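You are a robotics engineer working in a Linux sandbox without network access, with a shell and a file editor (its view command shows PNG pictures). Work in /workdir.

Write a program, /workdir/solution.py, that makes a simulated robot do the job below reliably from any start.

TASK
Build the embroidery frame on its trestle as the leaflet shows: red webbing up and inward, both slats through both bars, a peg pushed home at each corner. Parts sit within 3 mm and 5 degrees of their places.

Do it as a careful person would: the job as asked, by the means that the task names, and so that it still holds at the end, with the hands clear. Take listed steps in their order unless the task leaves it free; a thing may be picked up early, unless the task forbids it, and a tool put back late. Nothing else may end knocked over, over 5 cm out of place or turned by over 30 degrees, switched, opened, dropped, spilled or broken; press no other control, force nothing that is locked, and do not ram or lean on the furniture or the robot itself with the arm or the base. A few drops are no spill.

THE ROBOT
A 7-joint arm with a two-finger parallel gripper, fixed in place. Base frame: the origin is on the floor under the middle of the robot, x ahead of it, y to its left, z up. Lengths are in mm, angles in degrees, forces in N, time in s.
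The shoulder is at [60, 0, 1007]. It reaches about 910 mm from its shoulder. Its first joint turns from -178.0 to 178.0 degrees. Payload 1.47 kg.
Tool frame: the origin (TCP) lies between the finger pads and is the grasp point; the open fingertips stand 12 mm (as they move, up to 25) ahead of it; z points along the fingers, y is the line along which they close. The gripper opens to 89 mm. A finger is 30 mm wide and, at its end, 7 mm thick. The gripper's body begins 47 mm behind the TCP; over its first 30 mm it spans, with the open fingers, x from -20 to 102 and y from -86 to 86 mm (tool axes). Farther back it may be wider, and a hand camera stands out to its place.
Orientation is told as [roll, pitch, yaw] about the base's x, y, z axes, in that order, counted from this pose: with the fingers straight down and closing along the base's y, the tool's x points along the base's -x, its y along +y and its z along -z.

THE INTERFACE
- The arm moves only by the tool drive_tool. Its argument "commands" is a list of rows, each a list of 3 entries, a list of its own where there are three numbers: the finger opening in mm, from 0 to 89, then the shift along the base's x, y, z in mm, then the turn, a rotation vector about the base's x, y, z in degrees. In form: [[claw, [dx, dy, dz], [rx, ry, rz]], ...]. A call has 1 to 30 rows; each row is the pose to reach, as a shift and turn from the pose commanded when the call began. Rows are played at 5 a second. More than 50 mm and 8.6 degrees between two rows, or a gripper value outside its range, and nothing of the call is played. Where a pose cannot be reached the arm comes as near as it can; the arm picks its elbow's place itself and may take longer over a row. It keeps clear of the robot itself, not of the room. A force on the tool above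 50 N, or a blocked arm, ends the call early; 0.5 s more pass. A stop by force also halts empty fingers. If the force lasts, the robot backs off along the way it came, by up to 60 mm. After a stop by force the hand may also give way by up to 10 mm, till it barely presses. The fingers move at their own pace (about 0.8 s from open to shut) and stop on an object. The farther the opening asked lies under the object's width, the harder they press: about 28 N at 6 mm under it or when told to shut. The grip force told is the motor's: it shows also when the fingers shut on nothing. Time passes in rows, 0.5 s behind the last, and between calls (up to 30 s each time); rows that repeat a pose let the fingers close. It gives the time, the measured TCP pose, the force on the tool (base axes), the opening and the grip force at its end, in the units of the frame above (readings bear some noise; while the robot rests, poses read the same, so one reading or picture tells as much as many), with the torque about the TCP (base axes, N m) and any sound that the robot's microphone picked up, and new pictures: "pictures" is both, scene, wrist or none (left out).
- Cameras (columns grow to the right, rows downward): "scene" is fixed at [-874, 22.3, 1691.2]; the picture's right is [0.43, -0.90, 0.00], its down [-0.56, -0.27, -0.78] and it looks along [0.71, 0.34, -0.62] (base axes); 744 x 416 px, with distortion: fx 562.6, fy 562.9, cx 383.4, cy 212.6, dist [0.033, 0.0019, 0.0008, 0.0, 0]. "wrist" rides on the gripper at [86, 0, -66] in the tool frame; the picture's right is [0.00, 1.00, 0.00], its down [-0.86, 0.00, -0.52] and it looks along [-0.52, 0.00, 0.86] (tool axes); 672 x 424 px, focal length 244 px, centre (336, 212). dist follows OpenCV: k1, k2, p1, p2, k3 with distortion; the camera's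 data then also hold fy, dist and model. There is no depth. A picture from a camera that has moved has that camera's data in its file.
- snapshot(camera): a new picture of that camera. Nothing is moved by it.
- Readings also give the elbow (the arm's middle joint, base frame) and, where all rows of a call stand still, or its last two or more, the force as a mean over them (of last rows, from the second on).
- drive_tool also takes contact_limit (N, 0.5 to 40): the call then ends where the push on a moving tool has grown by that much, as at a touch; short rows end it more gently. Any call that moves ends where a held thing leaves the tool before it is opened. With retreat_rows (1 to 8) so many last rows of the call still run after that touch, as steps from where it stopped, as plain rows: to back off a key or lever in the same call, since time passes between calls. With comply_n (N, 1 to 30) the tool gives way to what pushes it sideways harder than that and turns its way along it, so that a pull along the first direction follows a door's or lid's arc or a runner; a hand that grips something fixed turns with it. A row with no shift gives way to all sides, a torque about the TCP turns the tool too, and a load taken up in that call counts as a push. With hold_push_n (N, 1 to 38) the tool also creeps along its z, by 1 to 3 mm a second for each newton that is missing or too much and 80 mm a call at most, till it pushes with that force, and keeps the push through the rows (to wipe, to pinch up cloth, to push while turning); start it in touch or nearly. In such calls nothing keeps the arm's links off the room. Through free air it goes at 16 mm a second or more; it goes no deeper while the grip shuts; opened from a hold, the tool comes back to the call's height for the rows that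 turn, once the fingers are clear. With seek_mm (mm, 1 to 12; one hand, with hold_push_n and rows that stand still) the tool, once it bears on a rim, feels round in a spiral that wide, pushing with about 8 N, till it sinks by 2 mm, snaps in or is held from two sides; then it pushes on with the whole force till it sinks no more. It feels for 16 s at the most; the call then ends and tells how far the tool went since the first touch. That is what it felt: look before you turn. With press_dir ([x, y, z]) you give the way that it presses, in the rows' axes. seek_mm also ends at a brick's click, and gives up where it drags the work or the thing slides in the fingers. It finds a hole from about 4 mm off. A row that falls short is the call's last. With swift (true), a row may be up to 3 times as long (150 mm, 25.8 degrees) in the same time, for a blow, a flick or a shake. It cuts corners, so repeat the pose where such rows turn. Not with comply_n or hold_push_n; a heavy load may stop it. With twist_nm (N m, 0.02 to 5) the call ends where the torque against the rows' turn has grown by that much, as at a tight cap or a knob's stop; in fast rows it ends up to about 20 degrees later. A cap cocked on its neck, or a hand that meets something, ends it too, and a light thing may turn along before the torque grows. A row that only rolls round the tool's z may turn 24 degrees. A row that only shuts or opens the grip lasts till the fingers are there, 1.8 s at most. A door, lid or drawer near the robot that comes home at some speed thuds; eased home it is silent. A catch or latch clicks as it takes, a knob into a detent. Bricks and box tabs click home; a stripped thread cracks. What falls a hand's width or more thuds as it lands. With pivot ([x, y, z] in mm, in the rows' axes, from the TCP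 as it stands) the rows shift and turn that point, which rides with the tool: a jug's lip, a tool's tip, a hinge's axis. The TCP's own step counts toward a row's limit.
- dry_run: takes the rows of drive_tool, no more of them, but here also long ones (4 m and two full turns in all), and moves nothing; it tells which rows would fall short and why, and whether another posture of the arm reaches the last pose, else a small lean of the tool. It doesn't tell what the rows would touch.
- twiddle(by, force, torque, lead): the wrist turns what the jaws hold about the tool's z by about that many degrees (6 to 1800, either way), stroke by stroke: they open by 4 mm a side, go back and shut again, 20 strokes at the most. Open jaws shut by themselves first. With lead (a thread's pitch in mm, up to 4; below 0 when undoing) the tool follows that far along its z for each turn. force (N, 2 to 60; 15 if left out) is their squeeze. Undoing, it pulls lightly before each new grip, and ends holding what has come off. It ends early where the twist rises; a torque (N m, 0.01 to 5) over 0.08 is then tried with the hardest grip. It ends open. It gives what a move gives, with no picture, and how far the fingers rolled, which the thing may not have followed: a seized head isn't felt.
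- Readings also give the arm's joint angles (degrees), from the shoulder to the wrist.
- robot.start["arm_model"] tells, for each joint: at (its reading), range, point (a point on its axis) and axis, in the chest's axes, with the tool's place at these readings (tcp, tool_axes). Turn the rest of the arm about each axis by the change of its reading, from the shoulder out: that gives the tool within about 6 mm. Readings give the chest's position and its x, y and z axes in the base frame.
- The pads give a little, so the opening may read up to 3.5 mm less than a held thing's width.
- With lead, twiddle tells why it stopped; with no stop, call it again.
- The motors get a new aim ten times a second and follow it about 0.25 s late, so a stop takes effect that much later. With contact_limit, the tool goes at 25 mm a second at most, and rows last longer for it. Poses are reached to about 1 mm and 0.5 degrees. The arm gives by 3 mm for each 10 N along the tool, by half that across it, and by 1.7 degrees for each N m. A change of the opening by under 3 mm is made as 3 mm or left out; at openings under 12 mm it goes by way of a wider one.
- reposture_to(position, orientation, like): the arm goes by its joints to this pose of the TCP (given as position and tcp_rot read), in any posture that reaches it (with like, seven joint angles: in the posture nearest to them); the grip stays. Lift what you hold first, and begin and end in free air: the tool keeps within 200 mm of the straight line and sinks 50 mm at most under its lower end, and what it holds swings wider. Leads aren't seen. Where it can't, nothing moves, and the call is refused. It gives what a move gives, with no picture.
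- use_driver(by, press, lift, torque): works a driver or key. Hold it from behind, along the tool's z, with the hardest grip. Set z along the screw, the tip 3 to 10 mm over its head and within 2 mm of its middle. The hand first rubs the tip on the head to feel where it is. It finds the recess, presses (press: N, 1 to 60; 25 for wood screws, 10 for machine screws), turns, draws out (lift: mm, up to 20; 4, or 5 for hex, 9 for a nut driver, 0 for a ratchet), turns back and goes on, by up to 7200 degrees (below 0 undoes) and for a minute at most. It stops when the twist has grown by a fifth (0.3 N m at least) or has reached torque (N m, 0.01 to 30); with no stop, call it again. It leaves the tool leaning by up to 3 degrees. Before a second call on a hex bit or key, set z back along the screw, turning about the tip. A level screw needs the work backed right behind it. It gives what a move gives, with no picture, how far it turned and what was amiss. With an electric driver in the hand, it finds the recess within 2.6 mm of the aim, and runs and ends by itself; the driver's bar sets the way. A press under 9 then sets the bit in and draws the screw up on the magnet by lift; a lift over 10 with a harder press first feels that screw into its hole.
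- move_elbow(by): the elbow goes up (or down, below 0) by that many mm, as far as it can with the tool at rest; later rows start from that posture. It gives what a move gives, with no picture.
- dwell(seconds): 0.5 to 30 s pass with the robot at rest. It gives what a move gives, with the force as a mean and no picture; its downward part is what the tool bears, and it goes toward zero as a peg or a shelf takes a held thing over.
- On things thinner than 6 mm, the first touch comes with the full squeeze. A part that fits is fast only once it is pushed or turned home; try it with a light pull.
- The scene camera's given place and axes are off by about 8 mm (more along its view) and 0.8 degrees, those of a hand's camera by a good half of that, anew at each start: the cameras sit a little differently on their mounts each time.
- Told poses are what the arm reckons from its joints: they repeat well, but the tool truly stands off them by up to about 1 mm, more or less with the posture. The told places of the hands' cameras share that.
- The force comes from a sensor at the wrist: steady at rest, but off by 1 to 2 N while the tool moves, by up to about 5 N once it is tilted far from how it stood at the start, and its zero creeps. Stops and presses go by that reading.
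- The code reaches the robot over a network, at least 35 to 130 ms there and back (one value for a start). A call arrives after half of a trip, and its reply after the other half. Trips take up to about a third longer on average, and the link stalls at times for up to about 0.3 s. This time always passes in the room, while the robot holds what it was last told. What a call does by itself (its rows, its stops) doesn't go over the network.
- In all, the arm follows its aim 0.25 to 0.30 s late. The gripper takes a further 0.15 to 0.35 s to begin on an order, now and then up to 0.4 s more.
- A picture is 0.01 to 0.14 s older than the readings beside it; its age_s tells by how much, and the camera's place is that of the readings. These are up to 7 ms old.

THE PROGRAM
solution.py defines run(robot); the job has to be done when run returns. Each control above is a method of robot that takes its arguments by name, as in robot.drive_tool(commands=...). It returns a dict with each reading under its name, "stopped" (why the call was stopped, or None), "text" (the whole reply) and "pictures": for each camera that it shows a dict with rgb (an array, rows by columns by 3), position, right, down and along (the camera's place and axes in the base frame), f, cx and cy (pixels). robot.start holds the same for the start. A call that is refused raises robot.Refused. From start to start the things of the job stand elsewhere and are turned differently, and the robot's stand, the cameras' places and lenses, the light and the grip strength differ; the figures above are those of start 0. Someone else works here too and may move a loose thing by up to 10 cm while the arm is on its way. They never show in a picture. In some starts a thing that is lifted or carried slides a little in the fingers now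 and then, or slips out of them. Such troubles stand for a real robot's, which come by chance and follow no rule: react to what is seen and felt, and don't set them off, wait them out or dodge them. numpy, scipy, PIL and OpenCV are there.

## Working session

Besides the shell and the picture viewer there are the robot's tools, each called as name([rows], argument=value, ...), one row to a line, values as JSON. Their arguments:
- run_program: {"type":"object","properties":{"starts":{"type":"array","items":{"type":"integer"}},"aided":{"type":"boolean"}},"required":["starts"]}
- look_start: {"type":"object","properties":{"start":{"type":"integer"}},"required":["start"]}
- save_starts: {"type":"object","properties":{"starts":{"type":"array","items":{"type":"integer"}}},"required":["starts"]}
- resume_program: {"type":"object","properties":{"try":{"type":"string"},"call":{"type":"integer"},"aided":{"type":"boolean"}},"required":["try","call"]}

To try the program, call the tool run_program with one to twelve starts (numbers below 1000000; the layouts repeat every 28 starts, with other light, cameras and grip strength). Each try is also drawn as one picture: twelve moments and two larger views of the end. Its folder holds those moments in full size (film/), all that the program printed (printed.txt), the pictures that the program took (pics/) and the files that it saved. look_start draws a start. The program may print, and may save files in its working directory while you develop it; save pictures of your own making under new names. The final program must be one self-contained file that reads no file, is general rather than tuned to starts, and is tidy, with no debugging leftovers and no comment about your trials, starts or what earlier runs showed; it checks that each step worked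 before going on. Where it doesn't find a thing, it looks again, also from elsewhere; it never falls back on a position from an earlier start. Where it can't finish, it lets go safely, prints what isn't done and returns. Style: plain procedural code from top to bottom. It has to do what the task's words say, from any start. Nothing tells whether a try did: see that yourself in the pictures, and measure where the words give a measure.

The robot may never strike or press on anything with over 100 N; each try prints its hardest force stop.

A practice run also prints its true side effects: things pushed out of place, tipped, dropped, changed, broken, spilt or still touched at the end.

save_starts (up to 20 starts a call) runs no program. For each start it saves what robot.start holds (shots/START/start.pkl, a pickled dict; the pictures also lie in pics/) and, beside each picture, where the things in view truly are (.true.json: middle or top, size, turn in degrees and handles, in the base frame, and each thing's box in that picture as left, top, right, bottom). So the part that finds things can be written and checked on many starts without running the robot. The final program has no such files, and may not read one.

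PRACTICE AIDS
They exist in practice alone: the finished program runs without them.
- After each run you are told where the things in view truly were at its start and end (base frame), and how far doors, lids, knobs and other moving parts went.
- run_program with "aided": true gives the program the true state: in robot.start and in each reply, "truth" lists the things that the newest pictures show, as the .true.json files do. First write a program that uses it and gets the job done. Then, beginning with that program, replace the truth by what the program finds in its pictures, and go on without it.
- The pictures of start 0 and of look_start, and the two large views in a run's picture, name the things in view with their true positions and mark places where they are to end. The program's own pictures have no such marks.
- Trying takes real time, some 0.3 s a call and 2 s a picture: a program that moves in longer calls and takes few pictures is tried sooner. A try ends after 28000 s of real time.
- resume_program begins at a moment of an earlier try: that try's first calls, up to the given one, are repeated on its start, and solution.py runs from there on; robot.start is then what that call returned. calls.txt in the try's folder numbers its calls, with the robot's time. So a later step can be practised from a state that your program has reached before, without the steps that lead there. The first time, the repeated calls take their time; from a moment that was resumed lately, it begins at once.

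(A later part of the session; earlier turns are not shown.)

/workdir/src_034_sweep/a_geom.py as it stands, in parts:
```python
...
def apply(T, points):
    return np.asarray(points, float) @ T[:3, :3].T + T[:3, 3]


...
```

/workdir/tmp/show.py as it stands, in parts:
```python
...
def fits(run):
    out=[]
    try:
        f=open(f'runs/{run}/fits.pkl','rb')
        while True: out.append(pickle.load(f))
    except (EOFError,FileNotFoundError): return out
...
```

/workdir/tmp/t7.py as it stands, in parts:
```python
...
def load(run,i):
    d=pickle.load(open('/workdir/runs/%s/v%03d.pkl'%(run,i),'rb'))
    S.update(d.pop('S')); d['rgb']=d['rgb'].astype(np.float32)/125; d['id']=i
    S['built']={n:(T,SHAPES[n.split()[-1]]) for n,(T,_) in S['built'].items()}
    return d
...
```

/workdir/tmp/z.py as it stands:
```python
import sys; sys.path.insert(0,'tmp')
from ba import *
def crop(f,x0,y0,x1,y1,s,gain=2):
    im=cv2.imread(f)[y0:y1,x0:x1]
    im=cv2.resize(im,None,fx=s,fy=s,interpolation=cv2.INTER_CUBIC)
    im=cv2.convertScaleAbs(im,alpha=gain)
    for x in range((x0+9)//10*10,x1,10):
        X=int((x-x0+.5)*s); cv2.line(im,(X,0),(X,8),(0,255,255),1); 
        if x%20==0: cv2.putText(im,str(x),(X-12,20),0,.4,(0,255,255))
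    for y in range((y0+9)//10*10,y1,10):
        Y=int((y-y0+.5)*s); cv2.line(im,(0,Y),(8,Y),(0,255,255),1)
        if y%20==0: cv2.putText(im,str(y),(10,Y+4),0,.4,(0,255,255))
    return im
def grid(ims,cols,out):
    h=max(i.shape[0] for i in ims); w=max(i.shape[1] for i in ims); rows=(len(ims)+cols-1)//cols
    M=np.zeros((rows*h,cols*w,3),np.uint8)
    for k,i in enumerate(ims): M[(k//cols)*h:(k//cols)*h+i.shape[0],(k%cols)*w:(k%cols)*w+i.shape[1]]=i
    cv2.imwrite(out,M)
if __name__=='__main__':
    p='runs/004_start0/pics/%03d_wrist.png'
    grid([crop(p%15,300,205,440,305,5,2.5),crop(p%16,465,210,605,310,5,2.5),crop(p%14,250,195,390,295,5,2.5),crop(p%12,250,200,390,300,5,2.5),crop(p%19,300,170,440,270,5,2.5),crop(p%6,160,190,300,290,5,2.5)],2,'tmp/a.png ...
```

```bash
cd /workdir && cat src/a_geom.py src/b_see.py
```

```text
"""Builds the embroidery frame on its trestle: two bars, two slats, four pegs.

Parts are found by fitting their outlines in the hand camera's pictures. Poses
are 4x4 matrices; lengths are in mm and angles in degrees.
"""
import itertools

import cv2
import numpy as np
from scipy.spatial import ConvexHull
from scipy.spatial.transform import Rotation

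S = {}  # what is known about the robot and the room during a run


# ---------------------------------------------------------------- poses

def shift(x=0.0, y=0.0, z=0.0):
    T = np.eye(4)
    T[:3, 3] = x, y, z
    return T


def turn(x=0.0, y=0.0, z=0.0):
    T = np.eye(4)
    T[:3, :3] = Rotation.from_rotvec([x, y, z], degrees=True).as_matrix()
    return T


def inv(T):
    return np.linalg.inv(T)


def apply(T, points):
    return np.asarray(points, float) @ T[:3, :3].T + T[:3, 3]


def rotvec(R):
    return Rotation.from_matrix(R[:3, :3]).as_rotvec(degrees=True)


def heading(v):
    return np.degrees(np.arctan2(v[1], v[0]))


def apart(A, B):
    """Distance and angle between two poses."""
    return np.linalg.norm(A[:3, 3] - B[:3, 3]), np.linalg.norm(rotvec(inv(A) @ B))


DOWN = turn(y=180)  # the tool with its fingers straight down


# ---------------------------------------------------------------- shapes

def box(xs, ys, zs):
    return np.array(list(itertools.product(xs, ys, zs)), float)


def rings(profile, x=0.0, y=0.0):
    """Circles about a line along z, one for each (radius, height)."""
    a = np.linspace(0, 2 * np.pi, 24, endpoint=False)
    return np.array([[x + r * np.cos(t), y + r * np.sin(t), z] for r, z in profile for t in a])


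# A shape is a list of convex pieces: (corners, colour key, facing). The key
# weighs red, green and blue so that the piece reads higher than what is around
# it. A mark on a surface has the direction it faces; a solid piece has None.
WOOD, DARK, BRIGHT, HOLE, RED, TEAL = np.array(
    [[1, 0, -1], [.3, -.3, -.7], [0, .3, .5], [-1, 0, 1], [1, -1.3, .3], [-2.4, 1.2, .75]], np.float32)
UP = np.array([0, 0, 1.0])
SIDES = (-1, 1)

BAR_X, SLAT_Y = 110.0, 100.0  # the corners, from the trestle's middle
SEAT, BAR_HALF = 34.0, 14.0  # the pockets' floor over the table; half a bar's thickness
LEVEL = SEAT + BAR_HALF  # the bars' and slats' middle over the table
PEG_HEAD = 16.0  # the height of a peg's head

BAR_NAMES = {-1: "left bar", 1: "right bar"}
SLAT_NAMES = {-1: "near slat", 1: "far slat"}
PEG_NAMES = {(-1, -1): "near left peg", (1, -1): "near right peg", (-1, 1): "far left peg", (1, 1): "far right peg"}

TRESTLE = (
    [(box((-134.6, 134.6), (128 * j, 158 * j), (0, SEAT)), DARK, None) for j in SIDES]
    + [(box((87.5 * i, 132.6 * i), (128 * j, 158.3 * j), (SEAT, 44)), DARK, None)
       for i in SIDES for j in SIDES]
    + [(box((48 * i, 72 * i), (-130, 130), (0, 12)), DARK, None) for i in SIDES]
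    + [(rings([(4.5, 13.3)], 60 * i, 70 * j), BRIGHT, UP) for i in SIDES for j in SIDES])
BAR = (
    [(box((-14, 14), (-150, 150), (-14, 14)), WOOD, None),
     (box((-4, 23), (-80, 80), (14, 15)), RED, None)]
    + [(rings([(3.4, 14 * k)], 0, SLAT_Y * j), HOLE, UP * k) for j in SIDES for k in SIDES]
    + [(box([14 * i], SLAT_Y * j + np.array([-12.5, 12.5]), (-4, 4)), HOLE, np.array([i, 0, 0]))
       for i in SIDES for j in SIDES])
SLAT = (
    [(np.vstack([box((-144, 144), (-12, 12), (-3.5, 3.5)),
                 box((-150, 150), (-9, 9), (-1.5, 1.5))]), WOOD, None)]
    + [(rings([(3.4, 3.5)], x * i), HOLE, UP) for x in (50, 80, 110) for i in SIDES])
BLOCK = [(box((-25, 25), (-90, 90), (-15, 15)), DARK, None)]
TABLE = [(box((-1500, 1500), (-1500, 1500), (-100, 0)), None, None)]
LEAFLET = [(box((-210, 210), (0, 12), (0, 300)), None, None)]
# A peg's origin is the middle of its head; z runs from its point to its head.
PEG = [(rings([(4, 8), (7.3, 4.5), (7.3, -8)]), TEAL, None),
       (rings([(2.9, -8), (2.9, -37), (1, -42)]), TEAL, None)]
SHAPES = {"bar": BAR, "slat": SLAT, "peg": PEG, "block": BLOCK}


def upright(T):
    return T[2, 2] > 0.8


def finger_tip(gap):
    """How far the fingertips stand ahead of the TCP at this opening."""
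    return np.interp(gap, [0, 15, 30, 45, 60, 75, 89], [24.3, 24.6, 24.3, 23, 20.6, 17, 12])


# A finger's stretches, from its tip back: half its width, its thickness, and where the stretch begins and ends.
FINGER = [(15, 7.5, 0, 12), (15, 10, 12, 24), (15, 14, 24, 45), (19, 20, 43, 95), (13, 29, 45, 53), (13, 42, 53, 95)]


def fingers(gap):
    """Both fingers as a shape in the tool frame."""
    tip, half = finger_tip(gap), gap / 2
    return [(box((-x, x), (half * j, (half + thick) * j), (tip - back, tip - front)), None, None)
            for x, thick, front, back in FINGER for j in SIDES]


PALM = [(box((-20, 38), (-32, 32), (-70, -46)), None, None)]  # as far as it shows in the hand's pictures
# The rest of the hand in the tool frame: camera, palm, body and wrist.
HAND = [(box(*ranges), None, None) for ranges in [
    ((60, 102), (-62, 62), (-90, -47)), ((-20, 70), (-35, 35), (-90, -47)),
    ((-40, 40), (-60, 60), (-150, -77)), ((-46, 46), (-46, 46), (-295, -150))]]


def blocks(things):
    """The boxes round all pieces of things, a list of (pose, shape).

    Each box is a matrix that maps the cube from -1 to 1 onto it.
    """
    return np.array([T @ shift(*(corners.min(0) + corners.max(0)) / 2) @ np.diag([*np.ptp(corners, axis=0) / 2, 1])
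                     for T, shape in things for corners, _, facing in shape if facing is None])


def clearance(first, second):
    """The least gap between two sets of boxes; below zero where they overlap."""
    a, b = np.broadcast_arrays(first[:, None, :3].swapaxes(2, 3), second[None, :, :3].swapaxes(2, 3))
    sides = np.concatenate([a[:, :, :3], b[:, :, :3]], 2)
    crossed = np.cross(a[:, :, :3, None], b[:, :, None, :3]).reshape(*a.shape[:2], 9, 3)
    axes = np.concatenate([sides, crossed + 1e-6], 2)
    axes /= np.linalg.norm(axes, axis=3, keepdims=True)
    between = abs(axes @ (a - b)[:, :, 3, :, None])[..., 0]
    return (between - abs(axes @ sides.swapaxes(2, 3)).sum(3)).max(2).min()


# ---------------------------------------------------------------- pictures

def make_view(picture, tool=None, gap=0.0):
    """A picture with its colours scaled so that the table reads grey."""
    rgb = picture["rgb"].astype(np.float32)
    pixels = cv2.resize(rgb, None, fx=0.125, fy=0.125, interpolation=cv2.INTER_AREA).reshape(-1, 3)
    grey = pixels[(np.ptp(pixels, axis=1) < 0.2 * pixels.mean(1))
                  & (pixels.mean(1) > 0.5 * np.percentile(pixels.mean(1), 70))]
    told = shift(*picture["position"])
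    told[:3, :3] = Rotation.from_matrix(
        np.array([picture["right"], picture["down"], picture["along"]]).T).as_matrix()
    return {"rgb": rgb / np.median(grey if len(grey) else pixels, axis=0), "told": told,
            "f": picture["f"], "centre": np.array([picture["cx"], picture["cy"]]) - 0.5,
            "tool": tool, "gap": gap}


def camera(view):
    return view["told"] if view["tool"] is None else view["told"] @ S["mount"]


def project(view, T, points):
    """Where points given in the frame T show in the picture."""
    c = apply(inv(camera(view)) @ T, points)
    return c[..., :2] / np.maximum(c[..., 2:], 1.0) * view["f"] + view["centre"]


def on_plane(view, pixels, z):
    """The points at height z that these pixels show."""
    C = camera(view)
    rays = np.c_[(pixels - view["centre"]) / view["f"], np.ones(len(pixels))] @ C[:3, :3].T
    return C[:3, 3] + rays * ((z - C[2, 3]) / np.minimum(rays[:, 2:], -1e-3))


def sample(image, pixels, outside=0.0):
    pixels = pixels.astype(np.float32)
    return cv2.remap(image, pixels[..., 0], pixels[..., 1], cv2.INTER_LINEAR,
                     borderMode=cv2.BORDER_CONSTANT, borderValue=outside)


def paint(mask, view, T, corners):
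    """Marks in the mask where a convex piece shows."""
    c = apply(inv(camera(view)) @ T, corners)
    front, back = c[c[:, 2] > 10][:, None], c[c[:, 2] <= 10]
    cuts = back + (front - back) * (10 - back[:, 2:]) / (front - back)[..., 2:]
    c = np.vstack([front[:, 0], cuts.reshape(-1, 3)])
    if len(c):
        pixels = np.round(c[:, :2] / c[:, 2:] * view["f"] + view["centre"])
        cv2.fillConvexPoly(mask, cv2.convexHull(pixels.astype(np.int32)), 1)


def hidden(view, covers=()):
    """The pixels hidden by the hand and by covers, a list of (pose, shape)."""
    mask = np.zeros(view["rgb"].shape[:2], np.uint8)
    own = [] if view["tool"] is None else [(view["tool"], fingers(view["gap"]) + PALM)]
    for T, shape in own + list(covers):
        for corners, _, _ in shape:
            paint(mask, view, T, corners)
    mask[[0, -1]] = mask[:, [0, -1]] = 1
    return cv2.dilate(mask, np.ones((5, 5), np.uint8))


def colours(view):
    """Masks of the pixels that have each material's colour."""
    if "colours" not in view:
        r, g, b = cv2.split(cv2.GaussianBlur(view["rgb"], (0, 0), 0.8) + 0.02)
        red = r > 2.2 * g
        wood = (r > 1.22 * b) & (r > 1.04 * g) & (r - b > 0.07) & ~red
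        view["colours"] = {
            "red": red & (r > 0.3), "pale": wood & (g > 0.65), "dark": wood & (g < 0.75),
            "part": red & (r > 0.3) | wood & (g > 0.5),
            "teal": (g > 1.3 * r) & (b > 1.2 * r) & (b > 0.8 * g) & (b < 1.35 * g) & (g - r > 0.05),
            "paper": (r > 1.03 * b) & (b > 0.85) & ~wood}
    return view["colours"]


# ---------------------------------------------------------------- finding things

def confirmed(view, colour, T, points):
    """For each of the points in the frame T: 1 if it shows in this colour, -1 if not, 0 if the hand hides it."""
    if "hand" not in view:
        view["hand"] = hidden(view)
    votes = (2 * colours(view)[colour].astype(np.float32) - 1) * (view["hand"] == 0)
    return sample(votes, project(view, T, points).reshape(-1, points.shape[-2], 2)).reshape(points.shape[:-1])


def search(view, frame, reach, layers, angles, count=1, cell=3.0, covers=()):
    """The best flat placements of a pattern within reach (x, y) of a frame.

    Each layer is (colour, height, rectangles); a rectangle is (x range, y range,
    weight). Gives (score, pose) pairs, best first; a perfect match scores 1.
    """
    span = max(np.hypot(np.abs(xs).max(), np.abs(ys).max()) for _, _, rs in layers for xs, ys, _ in rs)
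    k = int(span / cell) + 1
    nx, ny = int(reach[0] / cell), int(reach[1] / cell)
    x, y = np.meshgrid(np.arange(-nx - k, nx + k + 1) * cell, np.arange(-ny - k, ny + k + 1) * cell)
    seen = 1 - hidden(view, covers).astype(np.float32)
    maps = []
    for colour, z, _ in layers:
        pixels = project(view, frame, np.dstack([x, y, np.full_like(x, z)]))
        maps.append(sample((colours(view)[colour] - 0.3).astype(np.float32) * seen, pixels) + 0.3)
    u, v = np.meshgrid(np.arange(-k, k + 1) * cell, np.arange(-k, k + 1) * cell)
    best = np.full((2 * ny + 1, 2 * nx + 1), -1.0)
    best_angle = np.zeros_like(best)
    for angle in angles:
        c, s = np.cos(np.radians(angle)), np.sin(np.radians(angle))
        score = full = 0.0
        for image, (_, _, rectangles) in zip(maps, layers):
            kernel = np.zeros(u.shape, np.float32)
            for xs, ys, weight in rectangles:
                inside = np.minimum(np.ptp(xs) / 2 - abs(c * u + s * v - np.mean(xs)),
                                    np.ptp(ys) / 2 - abs(c * v - s * u - np.mean(ys)))
                kernel += weight * np.clip(inside / cell + 0.5, 0, 1)
            score = score + cv2.matchTemplate(image, kernel, cv2.TM_CCORR)
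            full += kernel[kernel > 0].sum()
        best_angle[score / full > best] = angle
        best = np.maximum(best, score / full)
    found = []
    x, y = x[k:-k, k:-k], y[k:-k, k:-k]
    xs, ys, _ = layers[0][2][0]
    for _ in range(count):
        i = np.unravel_index(best.argmax(), best.shape)
        T = shift(x[i], y[i]) @ turn(z=best_angle[i])
        found.append((best[i], frame @ T))
        local = apply(inv(T), np.dstack([x, y, 0 * x]))
        best[(abs(local[..., 0]) < 0.7 * np.ptp(xs)) & (abs(local[..., 1]) < 0.7 * np.ptp(ys))] = -1
    return found


def rim(corners, eye):
    """Evenly spread points on a convex piece's outline as seen from eye, and its direction at each."""
    hull = ConvexHull(corners)
    lit = hull.equations @ [*eye, 1] > 0
    face, k = np.nonzero(lit[:, None] & ~lit[hull.neighbors])
    if not len(face):
        return np.zeros((2, 0, 3))
    starts = corners[hull.simplices[face, (k + 1) % 3]]
    sides = corners[hull.simplices[face, (k + 2) % 3]] - starts
    lengths = np.linalg.norm(sides, axis=1)
    ends = np.cumsum(lengths)
    count = int(np.clip(ends[-1] / 2.5, 24, 260))
    at = (np.arange(count) + 0.5) * ends[-1] / count
    i = np.searchsorted(ends, at)
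    directions = sides[i] / lengths[i, None]
    return starts[i] + directions * (lengths[i] - ends[i] + at)[:, None], directions


def behind(points, eye, corners):
    """Which of the points a convex piece hides from the eye."""
    faces = ConvexHull(corners).equations
    start, end = faces @ [*eye, 1] + 0.3, points @ faces[:, :3].T + faces[:, 3] + 0.3
    crossing = start / (start - end + 1e-9)
    return np.where(end < start, crossing, 0).max(1) < np.where(end > start, crossing, 1).min(1).clip(None, 1)


def outline(view, T, shape, mask):
    """Points on a shape's visible outline, with their pixels, outward normals, keys, sizes and pieces."""
    to_camera = inv(camera(view)) @ T
    eye = inv(to_camera)[:3, 3]
    rows = [np.zeros((0, 12))]
    for piece, (corners, key, facing) in enumerate(shape):
        ray = eye - corners.mean(0)
        if facing is not None and ray @ facing < 0.3 * np.linalg.norm(ray):
            continue
        points, directions = rim(corners if facing is None else np.vstack([corners, corners - 0.01 * facing]), eye)
        ahead = apply(to_camera, points)[:, 2] > 30
        if not ahead.any():
            continue
        points, directions = points[ahead], directions[ahead]
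        pixels = project(view, T, points)
        along = project(view, T, points + 0.1 * directions) - pixels
        normals = along[:, ::-1] * [1, -1] / (np.linalg.norm(along, axis=1, keepdims=True) + 1e-9)
        inward = project(view, T, points + 0.01 * (corners.mean(0) - points)) - pixels
        normals *= -np.sign((normals * inward).sum(1))[:, None]
        blocked, keep = mask.copy(), np.ones(len(points), bool)
        for other, _, other_facing in shape:
            if other is not corners and facing is None and other_facing is None:
                if key is RED:
                    keep &= ~behind(points, eye, other)
                else:
                    paint(blocked, view, T, other)
        if key is TEAL:  # a peg may stand in a hole, or lean on something
            for P, solid in [(P, BLOCK) for P in S["loose"]["block"]] + list(S["built"].values()):
                if solid is not PEG:
                    keep &= ~behind(points, eye, apply(inv(T) @ P, solid[0][0]))
        keep &= sample(blocked, (pixels + normals)[None], 1)[0] == 0
        size = 99 if facing is None else np.ptp(pixels, axis=0).min() / 2
        rows.append(np.c_[points, pixels, normals, np.tile([*key, size, piece], (len(points), 1))][keep])
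    rows = np.vstack(rows)
    return rows[:, :3], rows[:, 3:5], rows[:, 5:7], rows[:, 7:10], rows[:, 10], rows[:, 11]


def shows(view, T, shape, covers):
    """Whether enough of a shape's outline can show in the picture to measure its pose."""
    return len(outline(view, T, shape, hidden(view, covers))[0]) > 16


def edges(view, pixels, normals, keys, reach):
    """How far along each normal the picture's edge lies, and how strong it is."""
    steps = np.arange(-reach - 1.5, reach + 1.6, 0.5)
    line = pixels[:, None] + normals[:, None] * steps[:, None]
    across = (normals[:, ::-1] * [1, -1])[:, None]
    rgb = sum(sample(view["rgb"], line + across * t) for t in (-1, 0, 1)) / 3
    profile = (rgb * keys[:, None]).sum(2) / (0.25 + 0.75 * rgb.mean((1, 2)))[:, None]
    slope = profile[:, :-4] + profile[:, 1:-3] - profile[:, 3:-1] - profile[:, 4:]
    steps = steps[2:-2]
    peak = (slope[:, 1:-1] >= slope[:, :-2]) & (slope[:, 1:-1] > slope[:, 2:])
    i = (slope[:, 1:-1] * peak * np.exp(-(steps[1:-1] / reach) ** 2)).argmax(1)
    n = np.arange(len(i))
    a, b, c = slope[n, i], slope[n, i + 1], slope[n, i + 2]
    return steps[i + 1] + 0.25 * (c - a) / np.maximum(2 * b - a - c, 1e-6), b * peak[n, i] / 2


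def fit(views, shape, T, leeway, reach=6, covers=(), calibrate=False):
    """Moves a shape from the pose T until its outline lies on the pictures' edges.

    leeway tells how far it may plausibly be off, in its own frame: three shifts
    and three turns. With calibrate, the camera's mount is fitted as well. Gives
    the pose and the share of the visible outline that was matched, with small
    pieces counting as much as large ones.
    """
    prior = np.r_[leeway, [10, 10, 10, 1, 1, 1] if calibrate else [1e-4] * 6, 0.3] ** -2.0
    moved, share = np.zeros(13), 0.0
    masks = [hidden(view, covers) for view in views]
    for width in [w for w in (16, 16, 10, 10, 6, 6, 4, 4, 3, 2, 2, 2) if w <= reach]:
        J, offset, strength, piece = [np.zeros((0, 13))], [], [], []
        for view, mask in zip(views, masks):
            points, pixels, normals, keys, size, pieces = outline(view, T, shape, mask)
            use = size > 0.6 * width
            if not use.any():
                continue
            points, pixels, normals = points[use], pixels[use], normals[use]
            d, s = edges(view, pixels, normals, keys[use], width)
            to_camera = inv(camera(view)) @ T
            c = apply(to_camera, points)
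            g = np.c_[normals, -(normals * c[:, :2]).sum(1) / c[:, 2]] * view["f"] / c[:, 2:]
            h = g @ to_camera[:3, :3]
            J.append(np.c_[h, np.radians(np.cross(points, h)), -g, -np.radians(np.cross(c, g)), d * 0 + 1])
            offset += list(d - moved[12])
            strength += list(s)
            piece += list(pieces[use])
        J, offset, strength, piece = np.vstack(J), np.array(offset), np.array(strength), np.array(piece, int)
        if len(J) < 12:
            return T, 0.0
        step = np.zeros(13)
        for scale in np.array([1, 0.5, 0.3, 0.2, 0.2]) * width:
            weight = np.clip((strength - 0.04) / 0.15, 0, 1) / (1 + ((offset - J @ step) / scale) ** 2) ** 2
            step = np.linalg.solve(J.T @ (J * weight[:, None]) + np.diag(prior),
                                   J.T @ (weight * offset) - prior * moved)
        moved += step
        T = T @ shift(*step[:3]) @ turn(*step[3:6])
        if calibrate:
            S["mount"] = S["mount"] @ shift(*step[6:9]) @ turn(*step[9:12])
        share = np.average((abs(offset - J @ step) < 1.2) & (strength > 0.05),
                           weights=1 / np.maximum(np.bincount(piece)[piece], 24))
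    return T, share


def best_fit(views, shape, poses, leeway, enough=0.85, **options):
    """The fit from the first of these poses, unless it is poor and another does clearly better."""
    best = fit(views, shape, poses[0], leeway, **options)
    needed = best[1] + 0.08
    for T in poses[1:]:
        if best[1] < enough:
            result = fit(views, shape, T, leeway, **options)
            if result[1] > needed:
                best, needed = result, result[1]
    return best
```

```bash
cd /workdir && cat tmp/show.py && cat src/z_debug.py && ls runs/035_start84 | head -20
```

```text
# show.py RUN scale ids... : overlays the logged fits on the logged views
exec(open('/workdir/tmp/dev.py').read())
def lp(run,i):
    v=pickle.load(open(f'runs/{run}/v{i:03d}.pkl','rb')); v['rgb']=v['rgb'].astype(np.float32)/(125 if v['rgb'].dtype==np.uint8 else 1)
    v['raw']=np.clip(v['rgb'][...,::-1]*125,0,255).astype(np.uint8); S.update(v['S']); return v
def fits(run):
    out=[]
    try:
        f=open(f'runs/{run}/fits.pkl','rb')
        while True: out.append(pickle.load(f))
    except (EOFError,FileNotFoundError): return out
ALL=dict(SHAPES,trestle=TRESTLE)
if __name__=='__main__':
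    run=sys.argv[1]; sc=float(sys.argv[2]); ims=[]; F=fits(run); crop=None
    for a in sys.argv[3:]:
        if ',' in a: crop=list(map(int,a.split(',')))
    for a in sys.argv[3:]:
        if ',' in a: continue
        i=abs(int(a)); v=lp(run,i); items=[]
        for ids,name,T0,T,lee,k,m in F:
            if ids[-1]==i and name in ALL and a[0]!='-': S['mount']=m; items.append((T,ALL[name],k.get('covers',())))
        im=cv2.resize(cv2.convertScaleAbs(v['raw'],alpha=1.3),None,fx=sc,fy=sc,interpolation=cv2.INTER_CUBIC); base=im.copy()
        for T,sh,cov in items:
            d=draw(v,[(T,sh)],s=sc,gain=1.3,covers=cov); m=(d!=base).any(2); im[m]=d[m]
        if crop: im=im[int(crop[1]*sc):int(crop[3]*sc),int(crop[0]*sc):int(crop[2]*sc)].copy()
        cv2.putText(im,str(i),(3,14),0,.5,(0,255,255)); ims.append(im)
    grid(ims,max(1,min(len(ims),int(2050/ims[0].shape[1]))),'tmp/a.png')


# ================================================================ DEBUG (not in the final program)
import time as _time, traceback as _tb, pickle as _pk
np.set_printoptions(precision=2, suppress=True, linewidth=200)
_log = []
_n = [0]
def _six(T): return np.r_[T[:3, 3], rotvec(T)]
def _loc(T): return _six(inv(S["frame"]) @ T) if "frame" in S else _six(T)
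def L(*a):
    with open("log.txt", "a") as f: print("%5.0f" % S.get("clock", 0), *a, file=f)
def _wrap(name, after):
    f = globals()[name]
    def g(*a, **k):
        r = f(*a, **k); after(r, *a, **k); return r
    globals()[name] = g
def _name(shape): return next((k for k, v in list(SHAPES.items()) + [("trestle", TRESTLE)] if v is shape), "other")
_note = note
def note(reply):
    S["clock"] = reply["clock"]; S["calls"] = S.get("calls", 0) + 1
    if reply.get("stopped") or "out of reach" in reply.get("text", "") or "sound" in reply.get("text", ""):
        L("  REPLY", reply.get("stopped"), "|", reply["text"][:260].replace("\n", " "))
    if reply.get("heard"): L("  HEARD", reply["heard"])
    if reply.get("pictures") and reply.get("truth"): S["truth"] = reply["truth"]
    return _note(reply)
def _on_look(v):
    _n[0] += 1; v["id"] = _n[0]
    _pk.dump({k: (x if k != "rgb" else np.clip(x * 125 + .5, 0, 255).astype(np.uint8)) for k, x in v.items()} | {"S": {k: x for k, x in S.items() if k != "robot"}}, open("v%03d.pkl" % _n[0], "wb"))
    L("look", _n[0], "tool", _loc(v["tool"] @ inv(DOWN)), "gap", S["gap"])
_wrap("look", _on_look)
_depth = [0]
def _on_fit(r, views, shape, T, leeway, **k):
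    if not _depth[0]:
        L("  fit", _name(shape), [v.get("id") for v in views], "share %.2f" % r[1], _loc(r[0]), "moved", _six(inv(T) @ r[0]), *(["mount", _six(S["mount"])] if k.get("calibrate") else []))
        with open("fits.pkl", "ab") as f: _pk.dump(([v.get("id") for v in views], _name(shape), T, r[0], leeway, k, S["mount"]), f)
_wrap("fit", _on_fit)
def _quiet(name):
    f = globals()[name]
    def g(*a, **k):
        _depth[0] += 1
        try: r = f(*a, **k)
        finally: _depth[0] -= 1
        L(" ", name, a[1:], [_loc(T).round(0).astype(int).tolist() for T in r]); return r
    globals()[name] = g
_quiet("find_parts"); _quiet("find_pegs")
_wrap("find_leaflet", lambda r, v: L("  leaflet", None if r is None else _loc(r)))
_wrap("move", lambda r, T, limit=None, step=0: L("  move", r, "limit", limit, _loc(S["tool"])[:3], "miss", _six(inv(S["frame"]) @ S["tool"] @ inv(T) @ S["frame"])[3:], _loc(S["tool"])[:3] - _loc(T)[:3], "F", S["force"], S["joints"].round(0).astype(int)))
_wrap("reposture", lambda r, T, like: L("  reposture", _loc(S["tool"])[:3], S["joints"].round(0).astype(int), "like off", abs(S["joints"] - like).max().round(0)))
_wrap("rake_peg", lambda r, P: L("DRAGGED", _loc(P), _loc(r)))
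_wrap("go_straight", lambda r, T: L("  GO_STRAIGHT", r))
_wrap("go_by_joints", lambda r, T: r or L("  NO JOINT WAY", _loc(T)))
_wrap("set_claw", lambda r, g: L("  claw", g, S["gap"], "F", S["force"]))
_wrap("easiest", lambda r, plans, *a: a or L("  easiest %.2f of %d" % (r[0], len(plans))))
_wrap("plan_peg", lambda r, P, *a: L("  plan_peg %.1f" % r[0], _loc(P).round(0), r[1] and (r[1][1:], "tilt %.0f" % np.degrees(np.arccos(min(1, -(P @ r[1][0])[2, 2]))), "skew %.0f" % np.degrees(np.arcsin(np.clip(r[1][0][2, 1], -1, 1))))))
_Minit = Mishap.__init__
def _minit(self, *a):
    _Minit(self, *a); L("MISHAP", *a); S.setdefault("mishaps", []).append("%.0f %s" % (S.get("clock", 0), a[0][:50]))
Mishap.__init__ = _minit
import os as _os, json as _json
_drops = []
try: _drops = _json.load(open("/workdir/tmp/drops.json")).get(_os.getcwd().split("start")[-1], [])
except Exception: pass
_picks = {}
def _on_pick(r, kind, *a):
    _picks[kind] = _picks.get(kind, 0) + 1; S["since"] = 0; L("PICKED", kind, _picks[kind])
_wrap("pick", _on_pick)
def _maybe_drop(*a, **k):
    if S.get("held"):
        S["since"] += 1; kind = S["held"]["kind"]
        for d in _drops:
            if d[:3] == [kind, _picks[kind], S["since"]]:
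                L("PROVOKED DROP", d, _loc(held_pose()))
                if len(d) > 3:
                    T = S["frame"] @ shift(*d[3][:3]) @ turn(z=d[3][5]) @ turn(*d[3][3:5], 0)
                    S["since"] = 1000; travel(carrying(T))
                S["robot"].drive_tool(commands=[[min(89, S["gap"] + 14), [0, 0, 0], [0, 0, 0]]])
                note(S["robot"].drive_tool(commands=[[0, [0, 0, 0], [0, 0, 0]]]))
_wrap("move", _maybe_drop); _wrap("reposture", _maybe_drop)
_wrap("check_frame", lambda r: L("CHECK doubted", r))
_wrap("out_of_place", lambda r, v, name, *a: L("  out_of_place", name, r))
_wrap("triangulate_peg", lambda r, v, P: L("  triangulated", _loc(P), _loc(r)))
_wrap("find_fallen", lambda r, v, kind: L("  find_fallen", kind, [_loc(T).round(0).astype(int).tolist() for T in r]))
def _quiet_one(name, show):
    f = globals()[name]
    def g(*a, **k):
        _depth[0] += 1
        try: r = f(*a, **k)
        finally: _depth[0] -= 1
        L(" ", name, *show(r, *a)); return r
    globals()[name] = g
_quiet_one("see_peg", lambda r, v, c: (c, "%.1f" % r))
if _os.path.exists("/workdir/tmp/resume.txt"):
    def find_trestle():
        old = _pk.load(open("/workdir/runs/" + open("/workdir/tmp/resume.txt").read().strip(), "rb"))["S"]
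        S.update({k: old[k] for k in ("frame", "mount", "fixed", "loose", "begun", "found", "lens", "claw")})
        S["built"] = {n: (T, SHAPES[n.split()[-1]]) for n, (T, _) in old["built"].items()}
_pre = _json.load(open("/workdir/tmp/pre.json")).get(_os.getcwd().split("start")[-1], [])
def _prestep(r):
    while _pre:
        P = min([T for T in survey("peg") if not on_trestle(T) and not upright(T)], key=lambda T: plan_peg(T)[0])
        P = inspect_peg(P); grasp, gap, width, _ = plan_peg(P)[1]
        x, y, yaw = _pre.pop(0)
        pick("peg", P, grasp, gap, width, peg_leeway(P)); rise(100)
        goal = turn(z=heading(S["frame"][:3, 0]) + yaw - heading(-P[:3, 2])) @ P
        goal[:3, 3] = apply(S["frame"], [x, y, 7.6]); set_down(goal); L("PRESET", _loc(goal))
if not _os.path.exists("/workdir/tmp/resume.txt"): _wrap("find_trestle", _prestep)
_run = run
def run(robot):
    t = _time.process_time()
    try: _run(robot)
    except Exception:
        L(_tb.format_exc()); print(_tb.format_exc()[-300:])
    print("calls", S.get("calls"), "looks", _n[0], "cpu %.0f" % (_time.process_time() - t), [m.split()[0] for m in S.get("mishaps", [])])
calls.txt
film
film.png
fits.pkl
log.txt
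pics
printed.txt
solution.py
v001.pkl
v002.pkl
v003.pkl
v004.pkl
v005.pkl
v006.pkl
v007.pkl
v008.pkl
v009.pkl
v010.pkl
v011.pkl
v012.pkl
```

```bash
cd /workdir && cat src/c_arm.py
```

```text
# ---------------------------------------------------------------- the arm

class Mishap(Exception):
    """Something went otherwise than planned, so the step has to begin anew."""


# The robot's own column and mast, which the hand and its load keep off.
MAST = np.array([-105.0, 150.0])
BODY = [(box((-25, 145), (-85, 85), (0, 1100)), None, None),
        (box(MAST[0] + [-35, 35], MAST[1] + [-35, 35], (0, 2000)), None, None)]


def note(reply):
    """Keeps the readings of a reply."""
    T = shift(*reply["position"])
    T[:3, :3] = Rotation.from_euler("xyz", reply["tcp_rot"], degrees=True).as_matrix()
    S.update(tool=T @ DOWN, gap=reply["finger_gap"], joints=np.array(reply["joint angles"], float),
             force=np.array(reply["ft_force"], float))
    if S["held"] and (S["gap"] < S["held"]["width"] - 3 or "left the tool" in str(reply["stopped"])):
        kind, S["held"] = S["held"]["kind"], None
        raise Mishap("the %s has slipped out of the fingers" % kind)
    return reply


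def chain(angles):
    """The tool's pose and each joint's point and axis, for rows of joint angles."""
    arm = S["arm"]
    T = np.tile(np.eye(4), (len(angles), 1, 1))
    points, axes = [], []
    for i, (point, axis) in enumerate(zip(arm["point"], arm["axis"])):
        points.append(T[:, :3, :3] @ point + T[:, :3, 3])
        axes.append(T[:, :3, :3] @ axis)
        step = np.tile(np.eye(4), (len(angles), 1, 1))
        step[:, :3, :3] = Rotation.from_rotvec(np.outer(angles[:, i] - arm["at"][i], axis), degrees=True).as_matrix()
        step[:, :3, 3] = point - step[:, :3, :3] @ point
        T = T @ step
    return T @ arm["tool"], np.stack(points, 1), np.stack(axes, 1)


def postures(T):
    """The postures in which the tool has pose T, as (strain, joint angles), easiest first."""
    arm = S["arm"]
    wrist = apply(T, [0, 0, -247]) - arm["point"][0]
    if np.linalg.norm(wrist) > 722:
        return []
    q = np.array([[heading(wrist) - 0.6 * swivel, 30, swivel, 90, roll, 60, spin]
                  for swivel in (-35, 0, 30, 60) for roll in (-110, 0, 110) for spin in (-120, 0, 120)])
    freedom = np.array([1, 1, 0.3, 1, 1, 1, 1])[:, None]
    low, high = arm["range"].T
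    for _ in range(30):
        pose, points, axes = chain(q)
        askew = Rotation.from_matrix(T[:3, :3] @ pose[:, :3, :3].swapaxes(1, 2)).as_rotvec()
        error = np.c_[T[:3, 3] - pose[:, :3, 3], 200 * askew]
        J = np.concatenate([np.cross(axes, pose[:, None, :3, 3] - points), 200 * axes], 2)
        K = J * freedom
        step = (freedom * K @ np.linalg.solve(K.swapaxes(1, 2) @ K + 60 * np.eye(6), error[..., None]))[..., 0]
        q = q + np.degrees(step) / np.maximum(1, abs(step).max(1, keepdims=True) / 0.5)
        q = np.clip((q + 180) % 360 - 180, np.where(low < -170, -180, low), np.where(low < -170, 180, high))
    links = points[:, [1, 3, 4], :2]
    along = np.linspace(links[:, :-1], links[:, 1:], 8)
    mast = np.linalg.norm(along - MAST, axis=3).min((0, 2))
    room = np.minimum(q - low, high - q).min(1)
    agility = np.linalg.svd(J, compute_uv=False)[:, -1]
    strain = ((np.maximum(0, 25 - room) / 10) ** 2 + (np.maximum(0, 125 - mast) / 20) ** 2
              + (np.maximum(0, 70 - agility) / 20) ** 2 + (q[:, 2] / 60) ** 2 + (q[:, 4] / 150) ** 2)
    usable = ((np.linalg.norm(error, axis=1) < 1) & (room > 4) & (q[:, 3] > 31) & (mast > 70) & (agility > 15)
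              & (points[:, 4, 2] > S["frame"][2, 3] + 135))
    found = []
    for i in np.argsort(strain):
        if usable[i] and all(abs(q[i] - other).max() > 8 for _, other in found):
            found.append((strain[i], q[i]))
    return found


def obstacles(but=None):
    """Boxes round everything known in the room, but for the part with this pose."""
    loose = [(T, SHAPES[kind]) for kind, poses in S["loose"].items() for T in poses]
    return blocks([(T, shape) for T, shape in S["fixed"] + list(S["built"].values()) + loose
                   if but is None or apart(T, but)[0] > 1])


def above_table(room):
    """These boxes without the table, for when the fingertips may touch it."""
    return room[room[:, 2, 3] > S["frame"][2, 3]]


def hand(gap):
    """Boxes round the hand in the tool frame."""
    return blocks([(np.eye(4), HAND + fingers(gap))])


def hand_clearance(poses, room):
    """How far the hand and its load stay from the room with the tool at each of these poses."""
    own = hand(S["gap"])
    if S["held"]:
        own = np.vstack([own, blocks([(S["held"]["pose"], S["held"]["shape"])])])
    return np.array([clearance(T @ own, room) for T in poses])


def path_clearance(angles):
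    """How far the forearm, the hand and its load stay from the room in each posture."""
    room, (poses, points, _) = obstacles(), chain(angles)
    forearms = [np.array([shift(*point) @ np.diag([50, 50, 50, 1]) for point in np.linspace(p[3], p[4], 4)[2:]])
                for p in points]
    return np.minimum(hand_clearance(poses, room), [clearance(forearm, room[len(BODY):]) for forearm in forearms])


def wide_enough(gaps):
    """Whether a way with these gaps is safe: it is nowhere much tighter than at its ends."""
    return gaps[-1] > 5 and gaps.min() > min(35, gaps[0] - 4, gaps[-1] - 4)


def nearly_straight(angles):
    """Whether the tool keeps near a straight line through these postures; else the arm picks a way of its own."""
    points = chain(angles)[0][:, :3, 3]
    line = np.linspace(points[0], points[-1], len(points))
    return np.linalg.norm(points - line, axis=1).max() < 160 and points[:, 2].min() > line[:, 2].min() - 42


def reposture(T, like):
    """Takes the tool to pose T by the arm's joints, in the posture nearest to like."""
    turned = Rotation.from_matrix((T @ inv(DOWN))[:3, :3]).as_euler("xyz", degrees=True)
    reply = note(S["robot"].reposture_to(position=T[:3, 3].tolist(), orientation=turned.tolist(), like=like.tolist()))
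    if reply["stopped"]:
        raise Mishap("the arm was stopped on its way: %s" % reply["stopped"])


def lifted(q, height):
    """Postures near the rows of q that have the tool at this height at least."""
    for _ in range(6):
        pose, points, axes = chain(q)
        slope = np.cross(axes, pose[:, None, :3, 3] - points)[..., 2]
        q = q + np.degrees(slope * (np.maximum(0, height - pose[:, 2, 3]) / (slope ** 2).sum(1))[:, None])
    return np.clip(q, *(S["arm"]["range"] + [5, -5]).T)


def go_by_joints(T):
    """Takes the tool to pose T by its joints, if there is a way that is clear of the room."""
    goals = sorted(postures(T), key=lambda goal: goal[0] + abs(goal[1] - S["joints"]).max() / 150)
    level = (S["tool"][2, 3] + T[2, 3]) / 2
    for legs, raised in ((1, 0), (2, 30), (3, 30), (3, 80), (4, 120), (4, 220)):
        for _, goal in goals[:5]:
            stops = np.linspace(S["joints"], goal, legs + 1)
            stops[1:-1] = lifted(stops, level + raised)[1:-1]
            ways = np.linspace(stops[:-1], stops[1:], 4 + 16 // legs, axis=1)
            if all(map(nearly_straight, ways)) and wide_enough(path_clearance(np.vstack(ways))):
                try:
                    for stop in stops[1:-1]:
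                        reposture(chain(stop[None])[0][0], stop)
                    reposture(T, goal)
                    return True
                except S["robot"].Refused:
                    continue
    return False


def go_straight(T):
    """Takes the tool to pose T in a straight line, if that is clear of the room."""
    start = S["tool"]
    way, swing = T[:3, 3] - start[:3, 3], rotvec(inv(start) @ T)
    poses = [shift(*way * t) @ start @ turn(*swing * t) for t in np.linspace(0, 1, 20)]
    return (np.linalg.norm(swing) < 70 and any(strain < 4 for strain, _ in postures(T))
            and wide_enough(hand_clearance(poses, obstacles())) and move(T, limit=10, step=5))


def try_travel(T):
    """Takes the tool to pose T, if need be by way of a roomier place. Tells whether it got there."""
    if go_by_joints(T) or go_straight(T):
        return True
    x, y, z = S["tool"][:3, 3] - S["arm"]["point"][0]
    outward = np.clip(480 / np.hypot(x, y), 0.8, 1.4) - 1
    go_straight(shift(x * outward, y * outward, 40 - z) @ S["tool"])
    return go_by_joints(T) or go_straight(T)


def travel(T):
    if not try_travel(T):
        raise Mishap("the arm finds no clear way")


def move(T, limit=None, step=30.0):
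    """Moves the tool straight to T; with a limit, till it meets that force. Tells whether it arrived."""
    way, swing = T[:3, 3] - S["tool"][:3, 3], rotvec(T @ inv(S["tool"]))
    count = int(min(30, 1 + max(np.linalg.norm(way) / step, np.linalg.norm(swing) / 7)))
    rows = [[S["claw"], (way * t).tolist(), (swing * t).tolist()] for t in np.arange(1, count + 1) / count]
    reply = note(S["robot"].drive_tool(commands=rows, **({"contact_limit": limit} if limit else {})))
    if reply["stopped"] and not limit:
        raise Mishap("the arm was stopped: %s" % reply["stopped"])
    return not reply["stopped"] and apart(T, S["tool"])[0] < 3


def rise(height):
    move(shift(z=height) @ S["tool"])


def withdraw(gap):
    """Opens the fingers, draws them back and lifts the hand over everything on the table."""
    set_claw(min(89, gap))
    if S["tool"][2, 2] > -0.9:
        move(S["tool"] @ shift(z=-30), step=10)
    rise(max(0, S["frame"][2, 3] + 150 - S["tool"][2, 3]))


def set_claw(gap):
    """Opens or shuts the fingers; whatever they held is let go."""
    S.update(claw=float(gap), held=None)
    note(S["robot"].drive_tool(commands=[[S["claw"], [0, 0, 0], [0, 0, 0]]]))


def look():
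    """A picture from the hand's camera, taken once the arm has come to rest."""
    reply = note(S["robot"].drive_tool(commands=[[S["claw"], [0, 0, 0], [0, 0, 0]]], pictures="wrist"))
    return make_view(reply["pictures"]["wrist"], S["tool"], S["gap"])


def easiest(plans, best=np.inf, choice=None):
    """The fault and details of the best plan that the arm can carry out, if that beats the one given.

    Each plan is (fault, tool poses, details); the poses' strain adds to its fault.
    """
    strains = {}
    for fault, poses, details in sorted(plans, key=lambda plan: plan[0]):
        for T in poses:
            if fault < best:
                key = T.round(1).tobytes()
                if key not in strains:
                    strains[key] = min([strain for strain, _ in postures(T)], default=np.inf)
                fault += strains[key]
        if fault < best:
            best, choice = fault, details
    return best, choice


def learn_arm(start):
    """Keeps the arm's joints and their ranges, in the base frame."""
    model, chest = start["arm_model"], np.array(start["chest position"])
    tool = shift(*chest + model["tcp"])
    tool[:3, :3] = Rotation.from_matrix(np.array(model["tool_axes"]).T).as_matrix()
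    S["arm"] = {"at": np.array(model["at"]), "range": np.array(model["range"]), "tool": tool,
                "point": chest + model["point"],
                "axis": np.array(model["axis"]) / np.linalg.norm(model["axis"], axis=1, keepdims=True)}
```

```bash
cd /workdir && python3 tmp/show.py 035_start84 3 -63 -64 -65 -66 -67 -68 240,130,440,330 && echo ok
```

```text
ok
```

View /workdir/tmp/a.png

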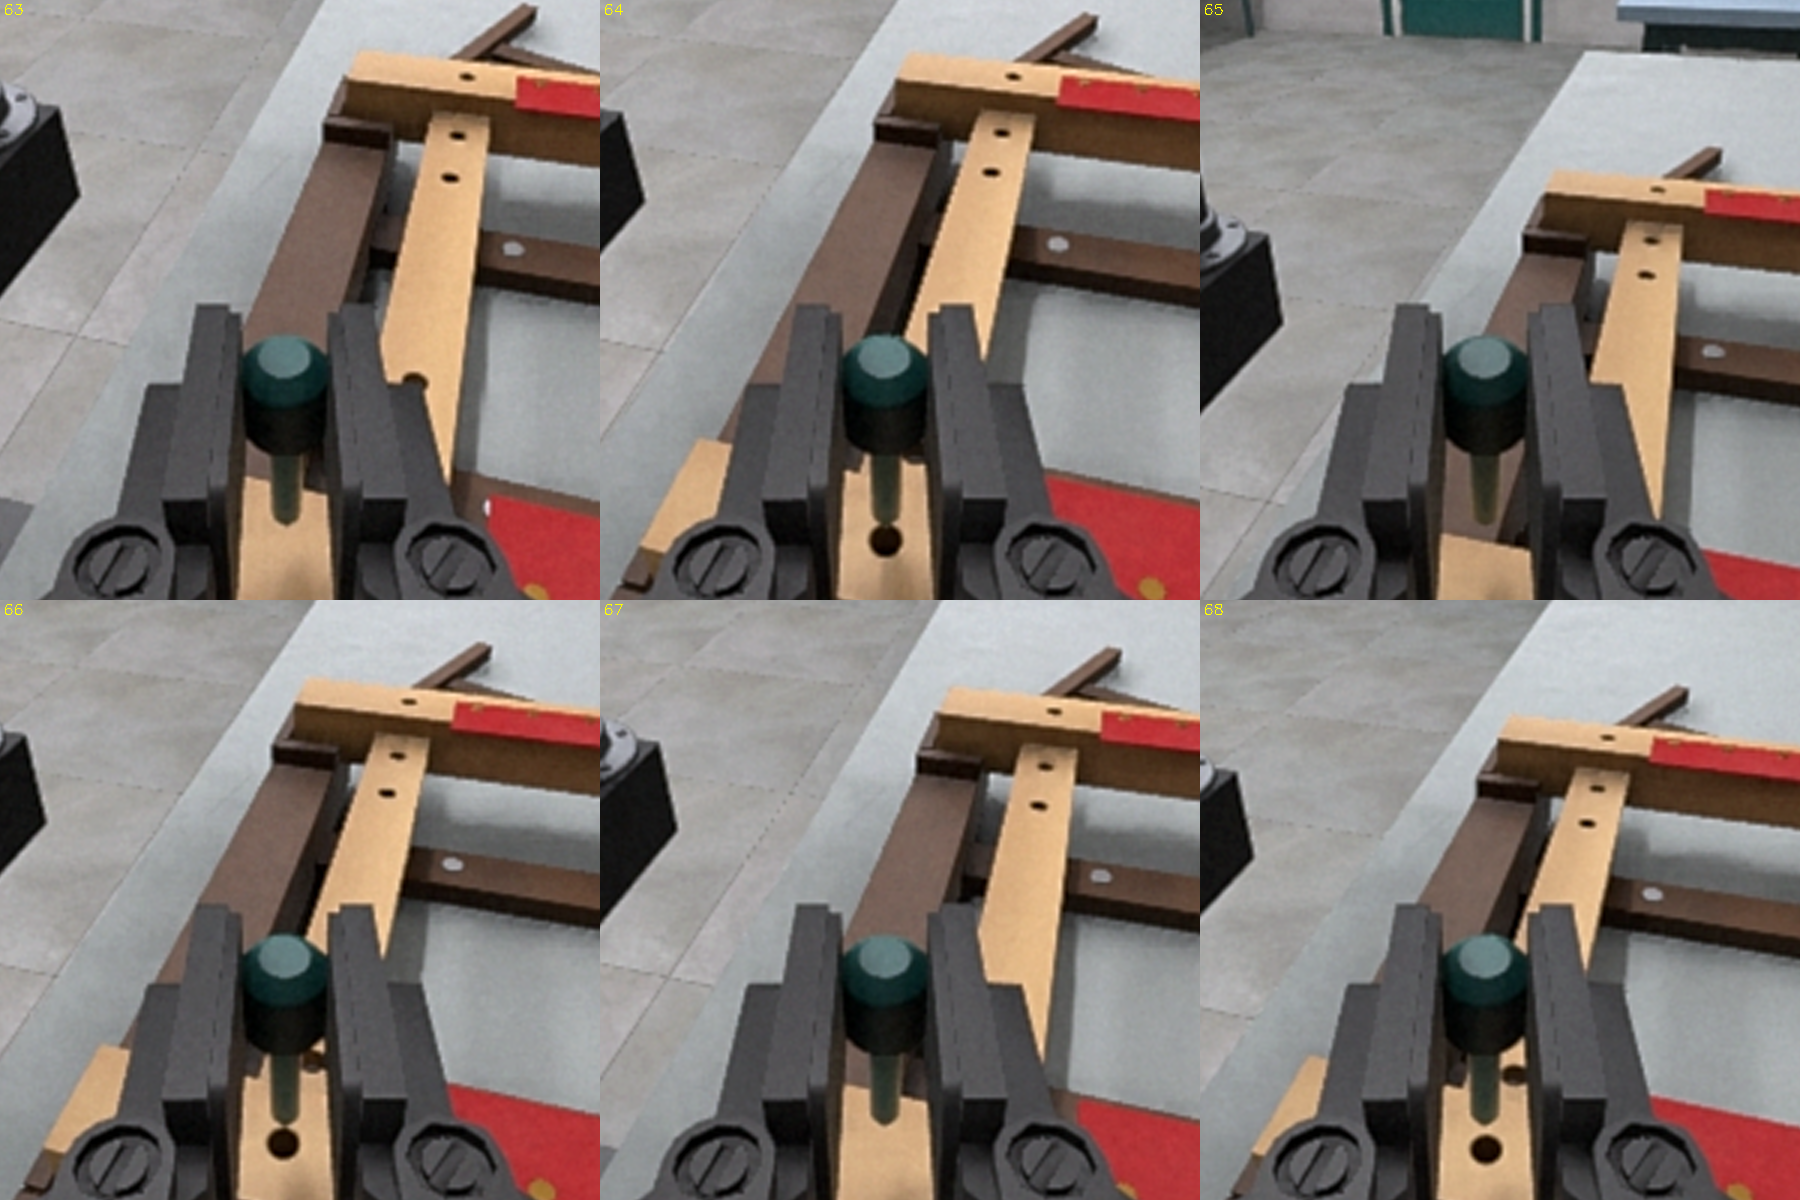

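```bash
cd /workdir && cat tmp/dev.py | head -40; python3 - <<'E'
import pickle
v=pickle.load(open('runs/035_start84/v063.pkl','rb'))
for t in v['S']['truth']:
    if 'peg' in str(t.get('name','')): print(t)
print(v['S']['held'].keys())
E
ls runs | wc -l; ls -d runs/0{2[6-9],3*}_* | tr '\n' ' '
```

```text
import sys,json,glob,pickle,time,os
sys.path.insert(0,'/workdir/tmp')
import numpy as np, cv2
from z import grid
np.set_printoptions(precision=2,suppress=True,linewidth=170)
src=''.join(open(f).read() for f in sorted(glob.glob('/workdir/src/[a-y]_*.py')))
exec(compile(src,'all','exec'))
S['mount']=np.eye(4)
NOM=np.eye(4); NOM[:3,:3]=np.array([[0,1,0],[-.8563,0,-.5164],[-.5164,0,.8563]]).T; NOM[:3,:3]=Rotation.from_matrix(NOM[:3,:3]).as_matrix(); NOM[:3,3]=[86.3,0,-66.3]
def lv(f,gap=89):
    j=json.load(open(f.replace('.png','.json'))); j['rgb']=cv2.imread(f)[...,::-1].copy()
    v=make_view(j,None,gap)
    if 'wrist' in f: v['tool']=v['told']@inv(NOM)
    v['raw']=j['rgb'][...,::-1].copy(); v['name']=f
    return v
def draw(v,items,s=2,gain=1.4,covers=()):
    im=cv2.resize(cv2.convertScaleAbs(v['raw'],alpha=gain),None,fx=s,fy=s,interpolation=cv2.INTER_CUBIC)
    for T,shape in items:
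        pts,px,n,k,sz=outline(v,T,shape,hidden(v,covers))[:5]
        if not len(px): continue
        d,st=edges(v,px,n,k,2)
        for p,dd,ss in zip(px,d,st):
            col=(255,0,0) if ss<.05 else (0,255,0) if abs(dd)<.5 else (0,255,255) if dd>0 else (255,0,255)
            cv2.circle(im,tuple(np.round(((p+.5)*s-.5)*16).astype(int)),int(16*max(1,s/4)),col,-1,cv2.LINE_AA,4)
    return im
def six(T): return np.r_[T[:3,3],rotvec(T)]
{'name': 'corner peg', 'centre': [110.0, 637.0, 793.0], 'size': [15.0, 15.0, 50.0], 'yaw': -113.0, 'tilt': 0, 'foot_top_z': [768.0, 818.0]}
{'name': 'corner peg', 'centre': [347.0, 453.0, 747.0], 'size': [15.0, 15.0, 50.0], 'yaw': 6.0, 'tilt': 90, 'foot_top_z': [738.0, 756.0]}
{'name': 'corner peg', 'centre': [-110.0, 636.0, 793.0], 'size': [15.0, 15.0, 50.0], 'yaw': -92.0, 'tilt': 0, 'foot_top_z': [768.0, 818.0]}
{'name': 'corner peg', 'centre': [111.0, 416.0, 839.0], 'size': [15.0, 15.0, 50.0], 'yaw': 150.0, 'tilt': 0, 'foot_top_z': [814.0, 864.0]}
{'name': 'corner peg block', 'centre': [380.0, 536.0, 755.0], 'size': [50.0, 180.0, 30.0], 'yaw': 0.0, 'tilt': 0, 'foot_top_z': [740.0, 770.0]}
dict_keys(['kind', 'shape', 'pose', 'width', 'from'])
111
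runs/026_start30 runs/026_start33 runs/026_start34 runs/026_start36 runs/026_start37 runs/026_start38 runs/026_start39 runs/026_start40 runs/026_start41 runs/026_start43 runs/027_start43 runs/027_start44 runs/027_start45 runs/027_start46 runs/027_start47 runs/028_start44 runs/028_start46 runs/028_start47 runs/028_start56 runs/028_start57 runs/028_start58 runs/029_start20 runs/029_start21 runs/029_start22 runs/029_start23 runs/029_start24 runs/029_start25 runs/029_start26 runs/029_start27 runs/030_start27 runs/031_start49 runs/031_start55 runs/031_start72 runs/031_start74 runs/031_start83 runs/032_start59 runs/032_start60 runs/033_start59 runs/033_start60 runs/034_start59 runs/034_start60 runs/035_start63 runs/035_start69 runs/035_start70 runs/035_start75 runs/035_start77 runs/035_start84 runs/035_start88 
```

```bash
cd /workdir && cat > tmp/h1.py <<'E'
# collects held-peg views of earlier runs
exec(open('/workdir/tmp/show.py').read().split("if __name__")[0])
out=[]
for run in sorted(os.listdir('runs')):
    if not os.path.exists(f'runs/{run}/fits.pkl') or run<'022': continue
    F=fits(run); seen=set()
    for ids,name,T0,T,lee,k,m in F:
        if name=='peg' and list(lee) in ([2,.7,2,1.5,6,.01],[1,.5,1,1,1,.01]) and ids[0] not in seen:
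            seen.add(ids[0])
            try: v=pickle.load(open(f'runs/{run}/v{ids[0]:03d}.pkl','rb'))
            except FileNotFoundError: continue
            s=v['S']
            if not s.get('held'): continue
            P=v['tool']@s['held']['pose']; c=apply(P,[0,0,-17])
            tr=[t for t in s.get('truth',[]) if t['name']=='corner peg']
            t=min(tr,key=lambda t:np.linalg.norm(np.array(t['centre'])-c)) if tr else None
            out.append(dict(run=run,id=ids[0],first=lee[0]==2,covers=k.get('covers',()),frm=s['held']['from'],pose=s['held']['pose'],truth=t))
pickle.dump(out,open('tmp/held.pkl','wb')); print(len(out),sum(o['first'] for o in out),sum(o['truth'] is not None for o in out))
E
python3 tmp/h1.py
```

```text
356 184 356
```

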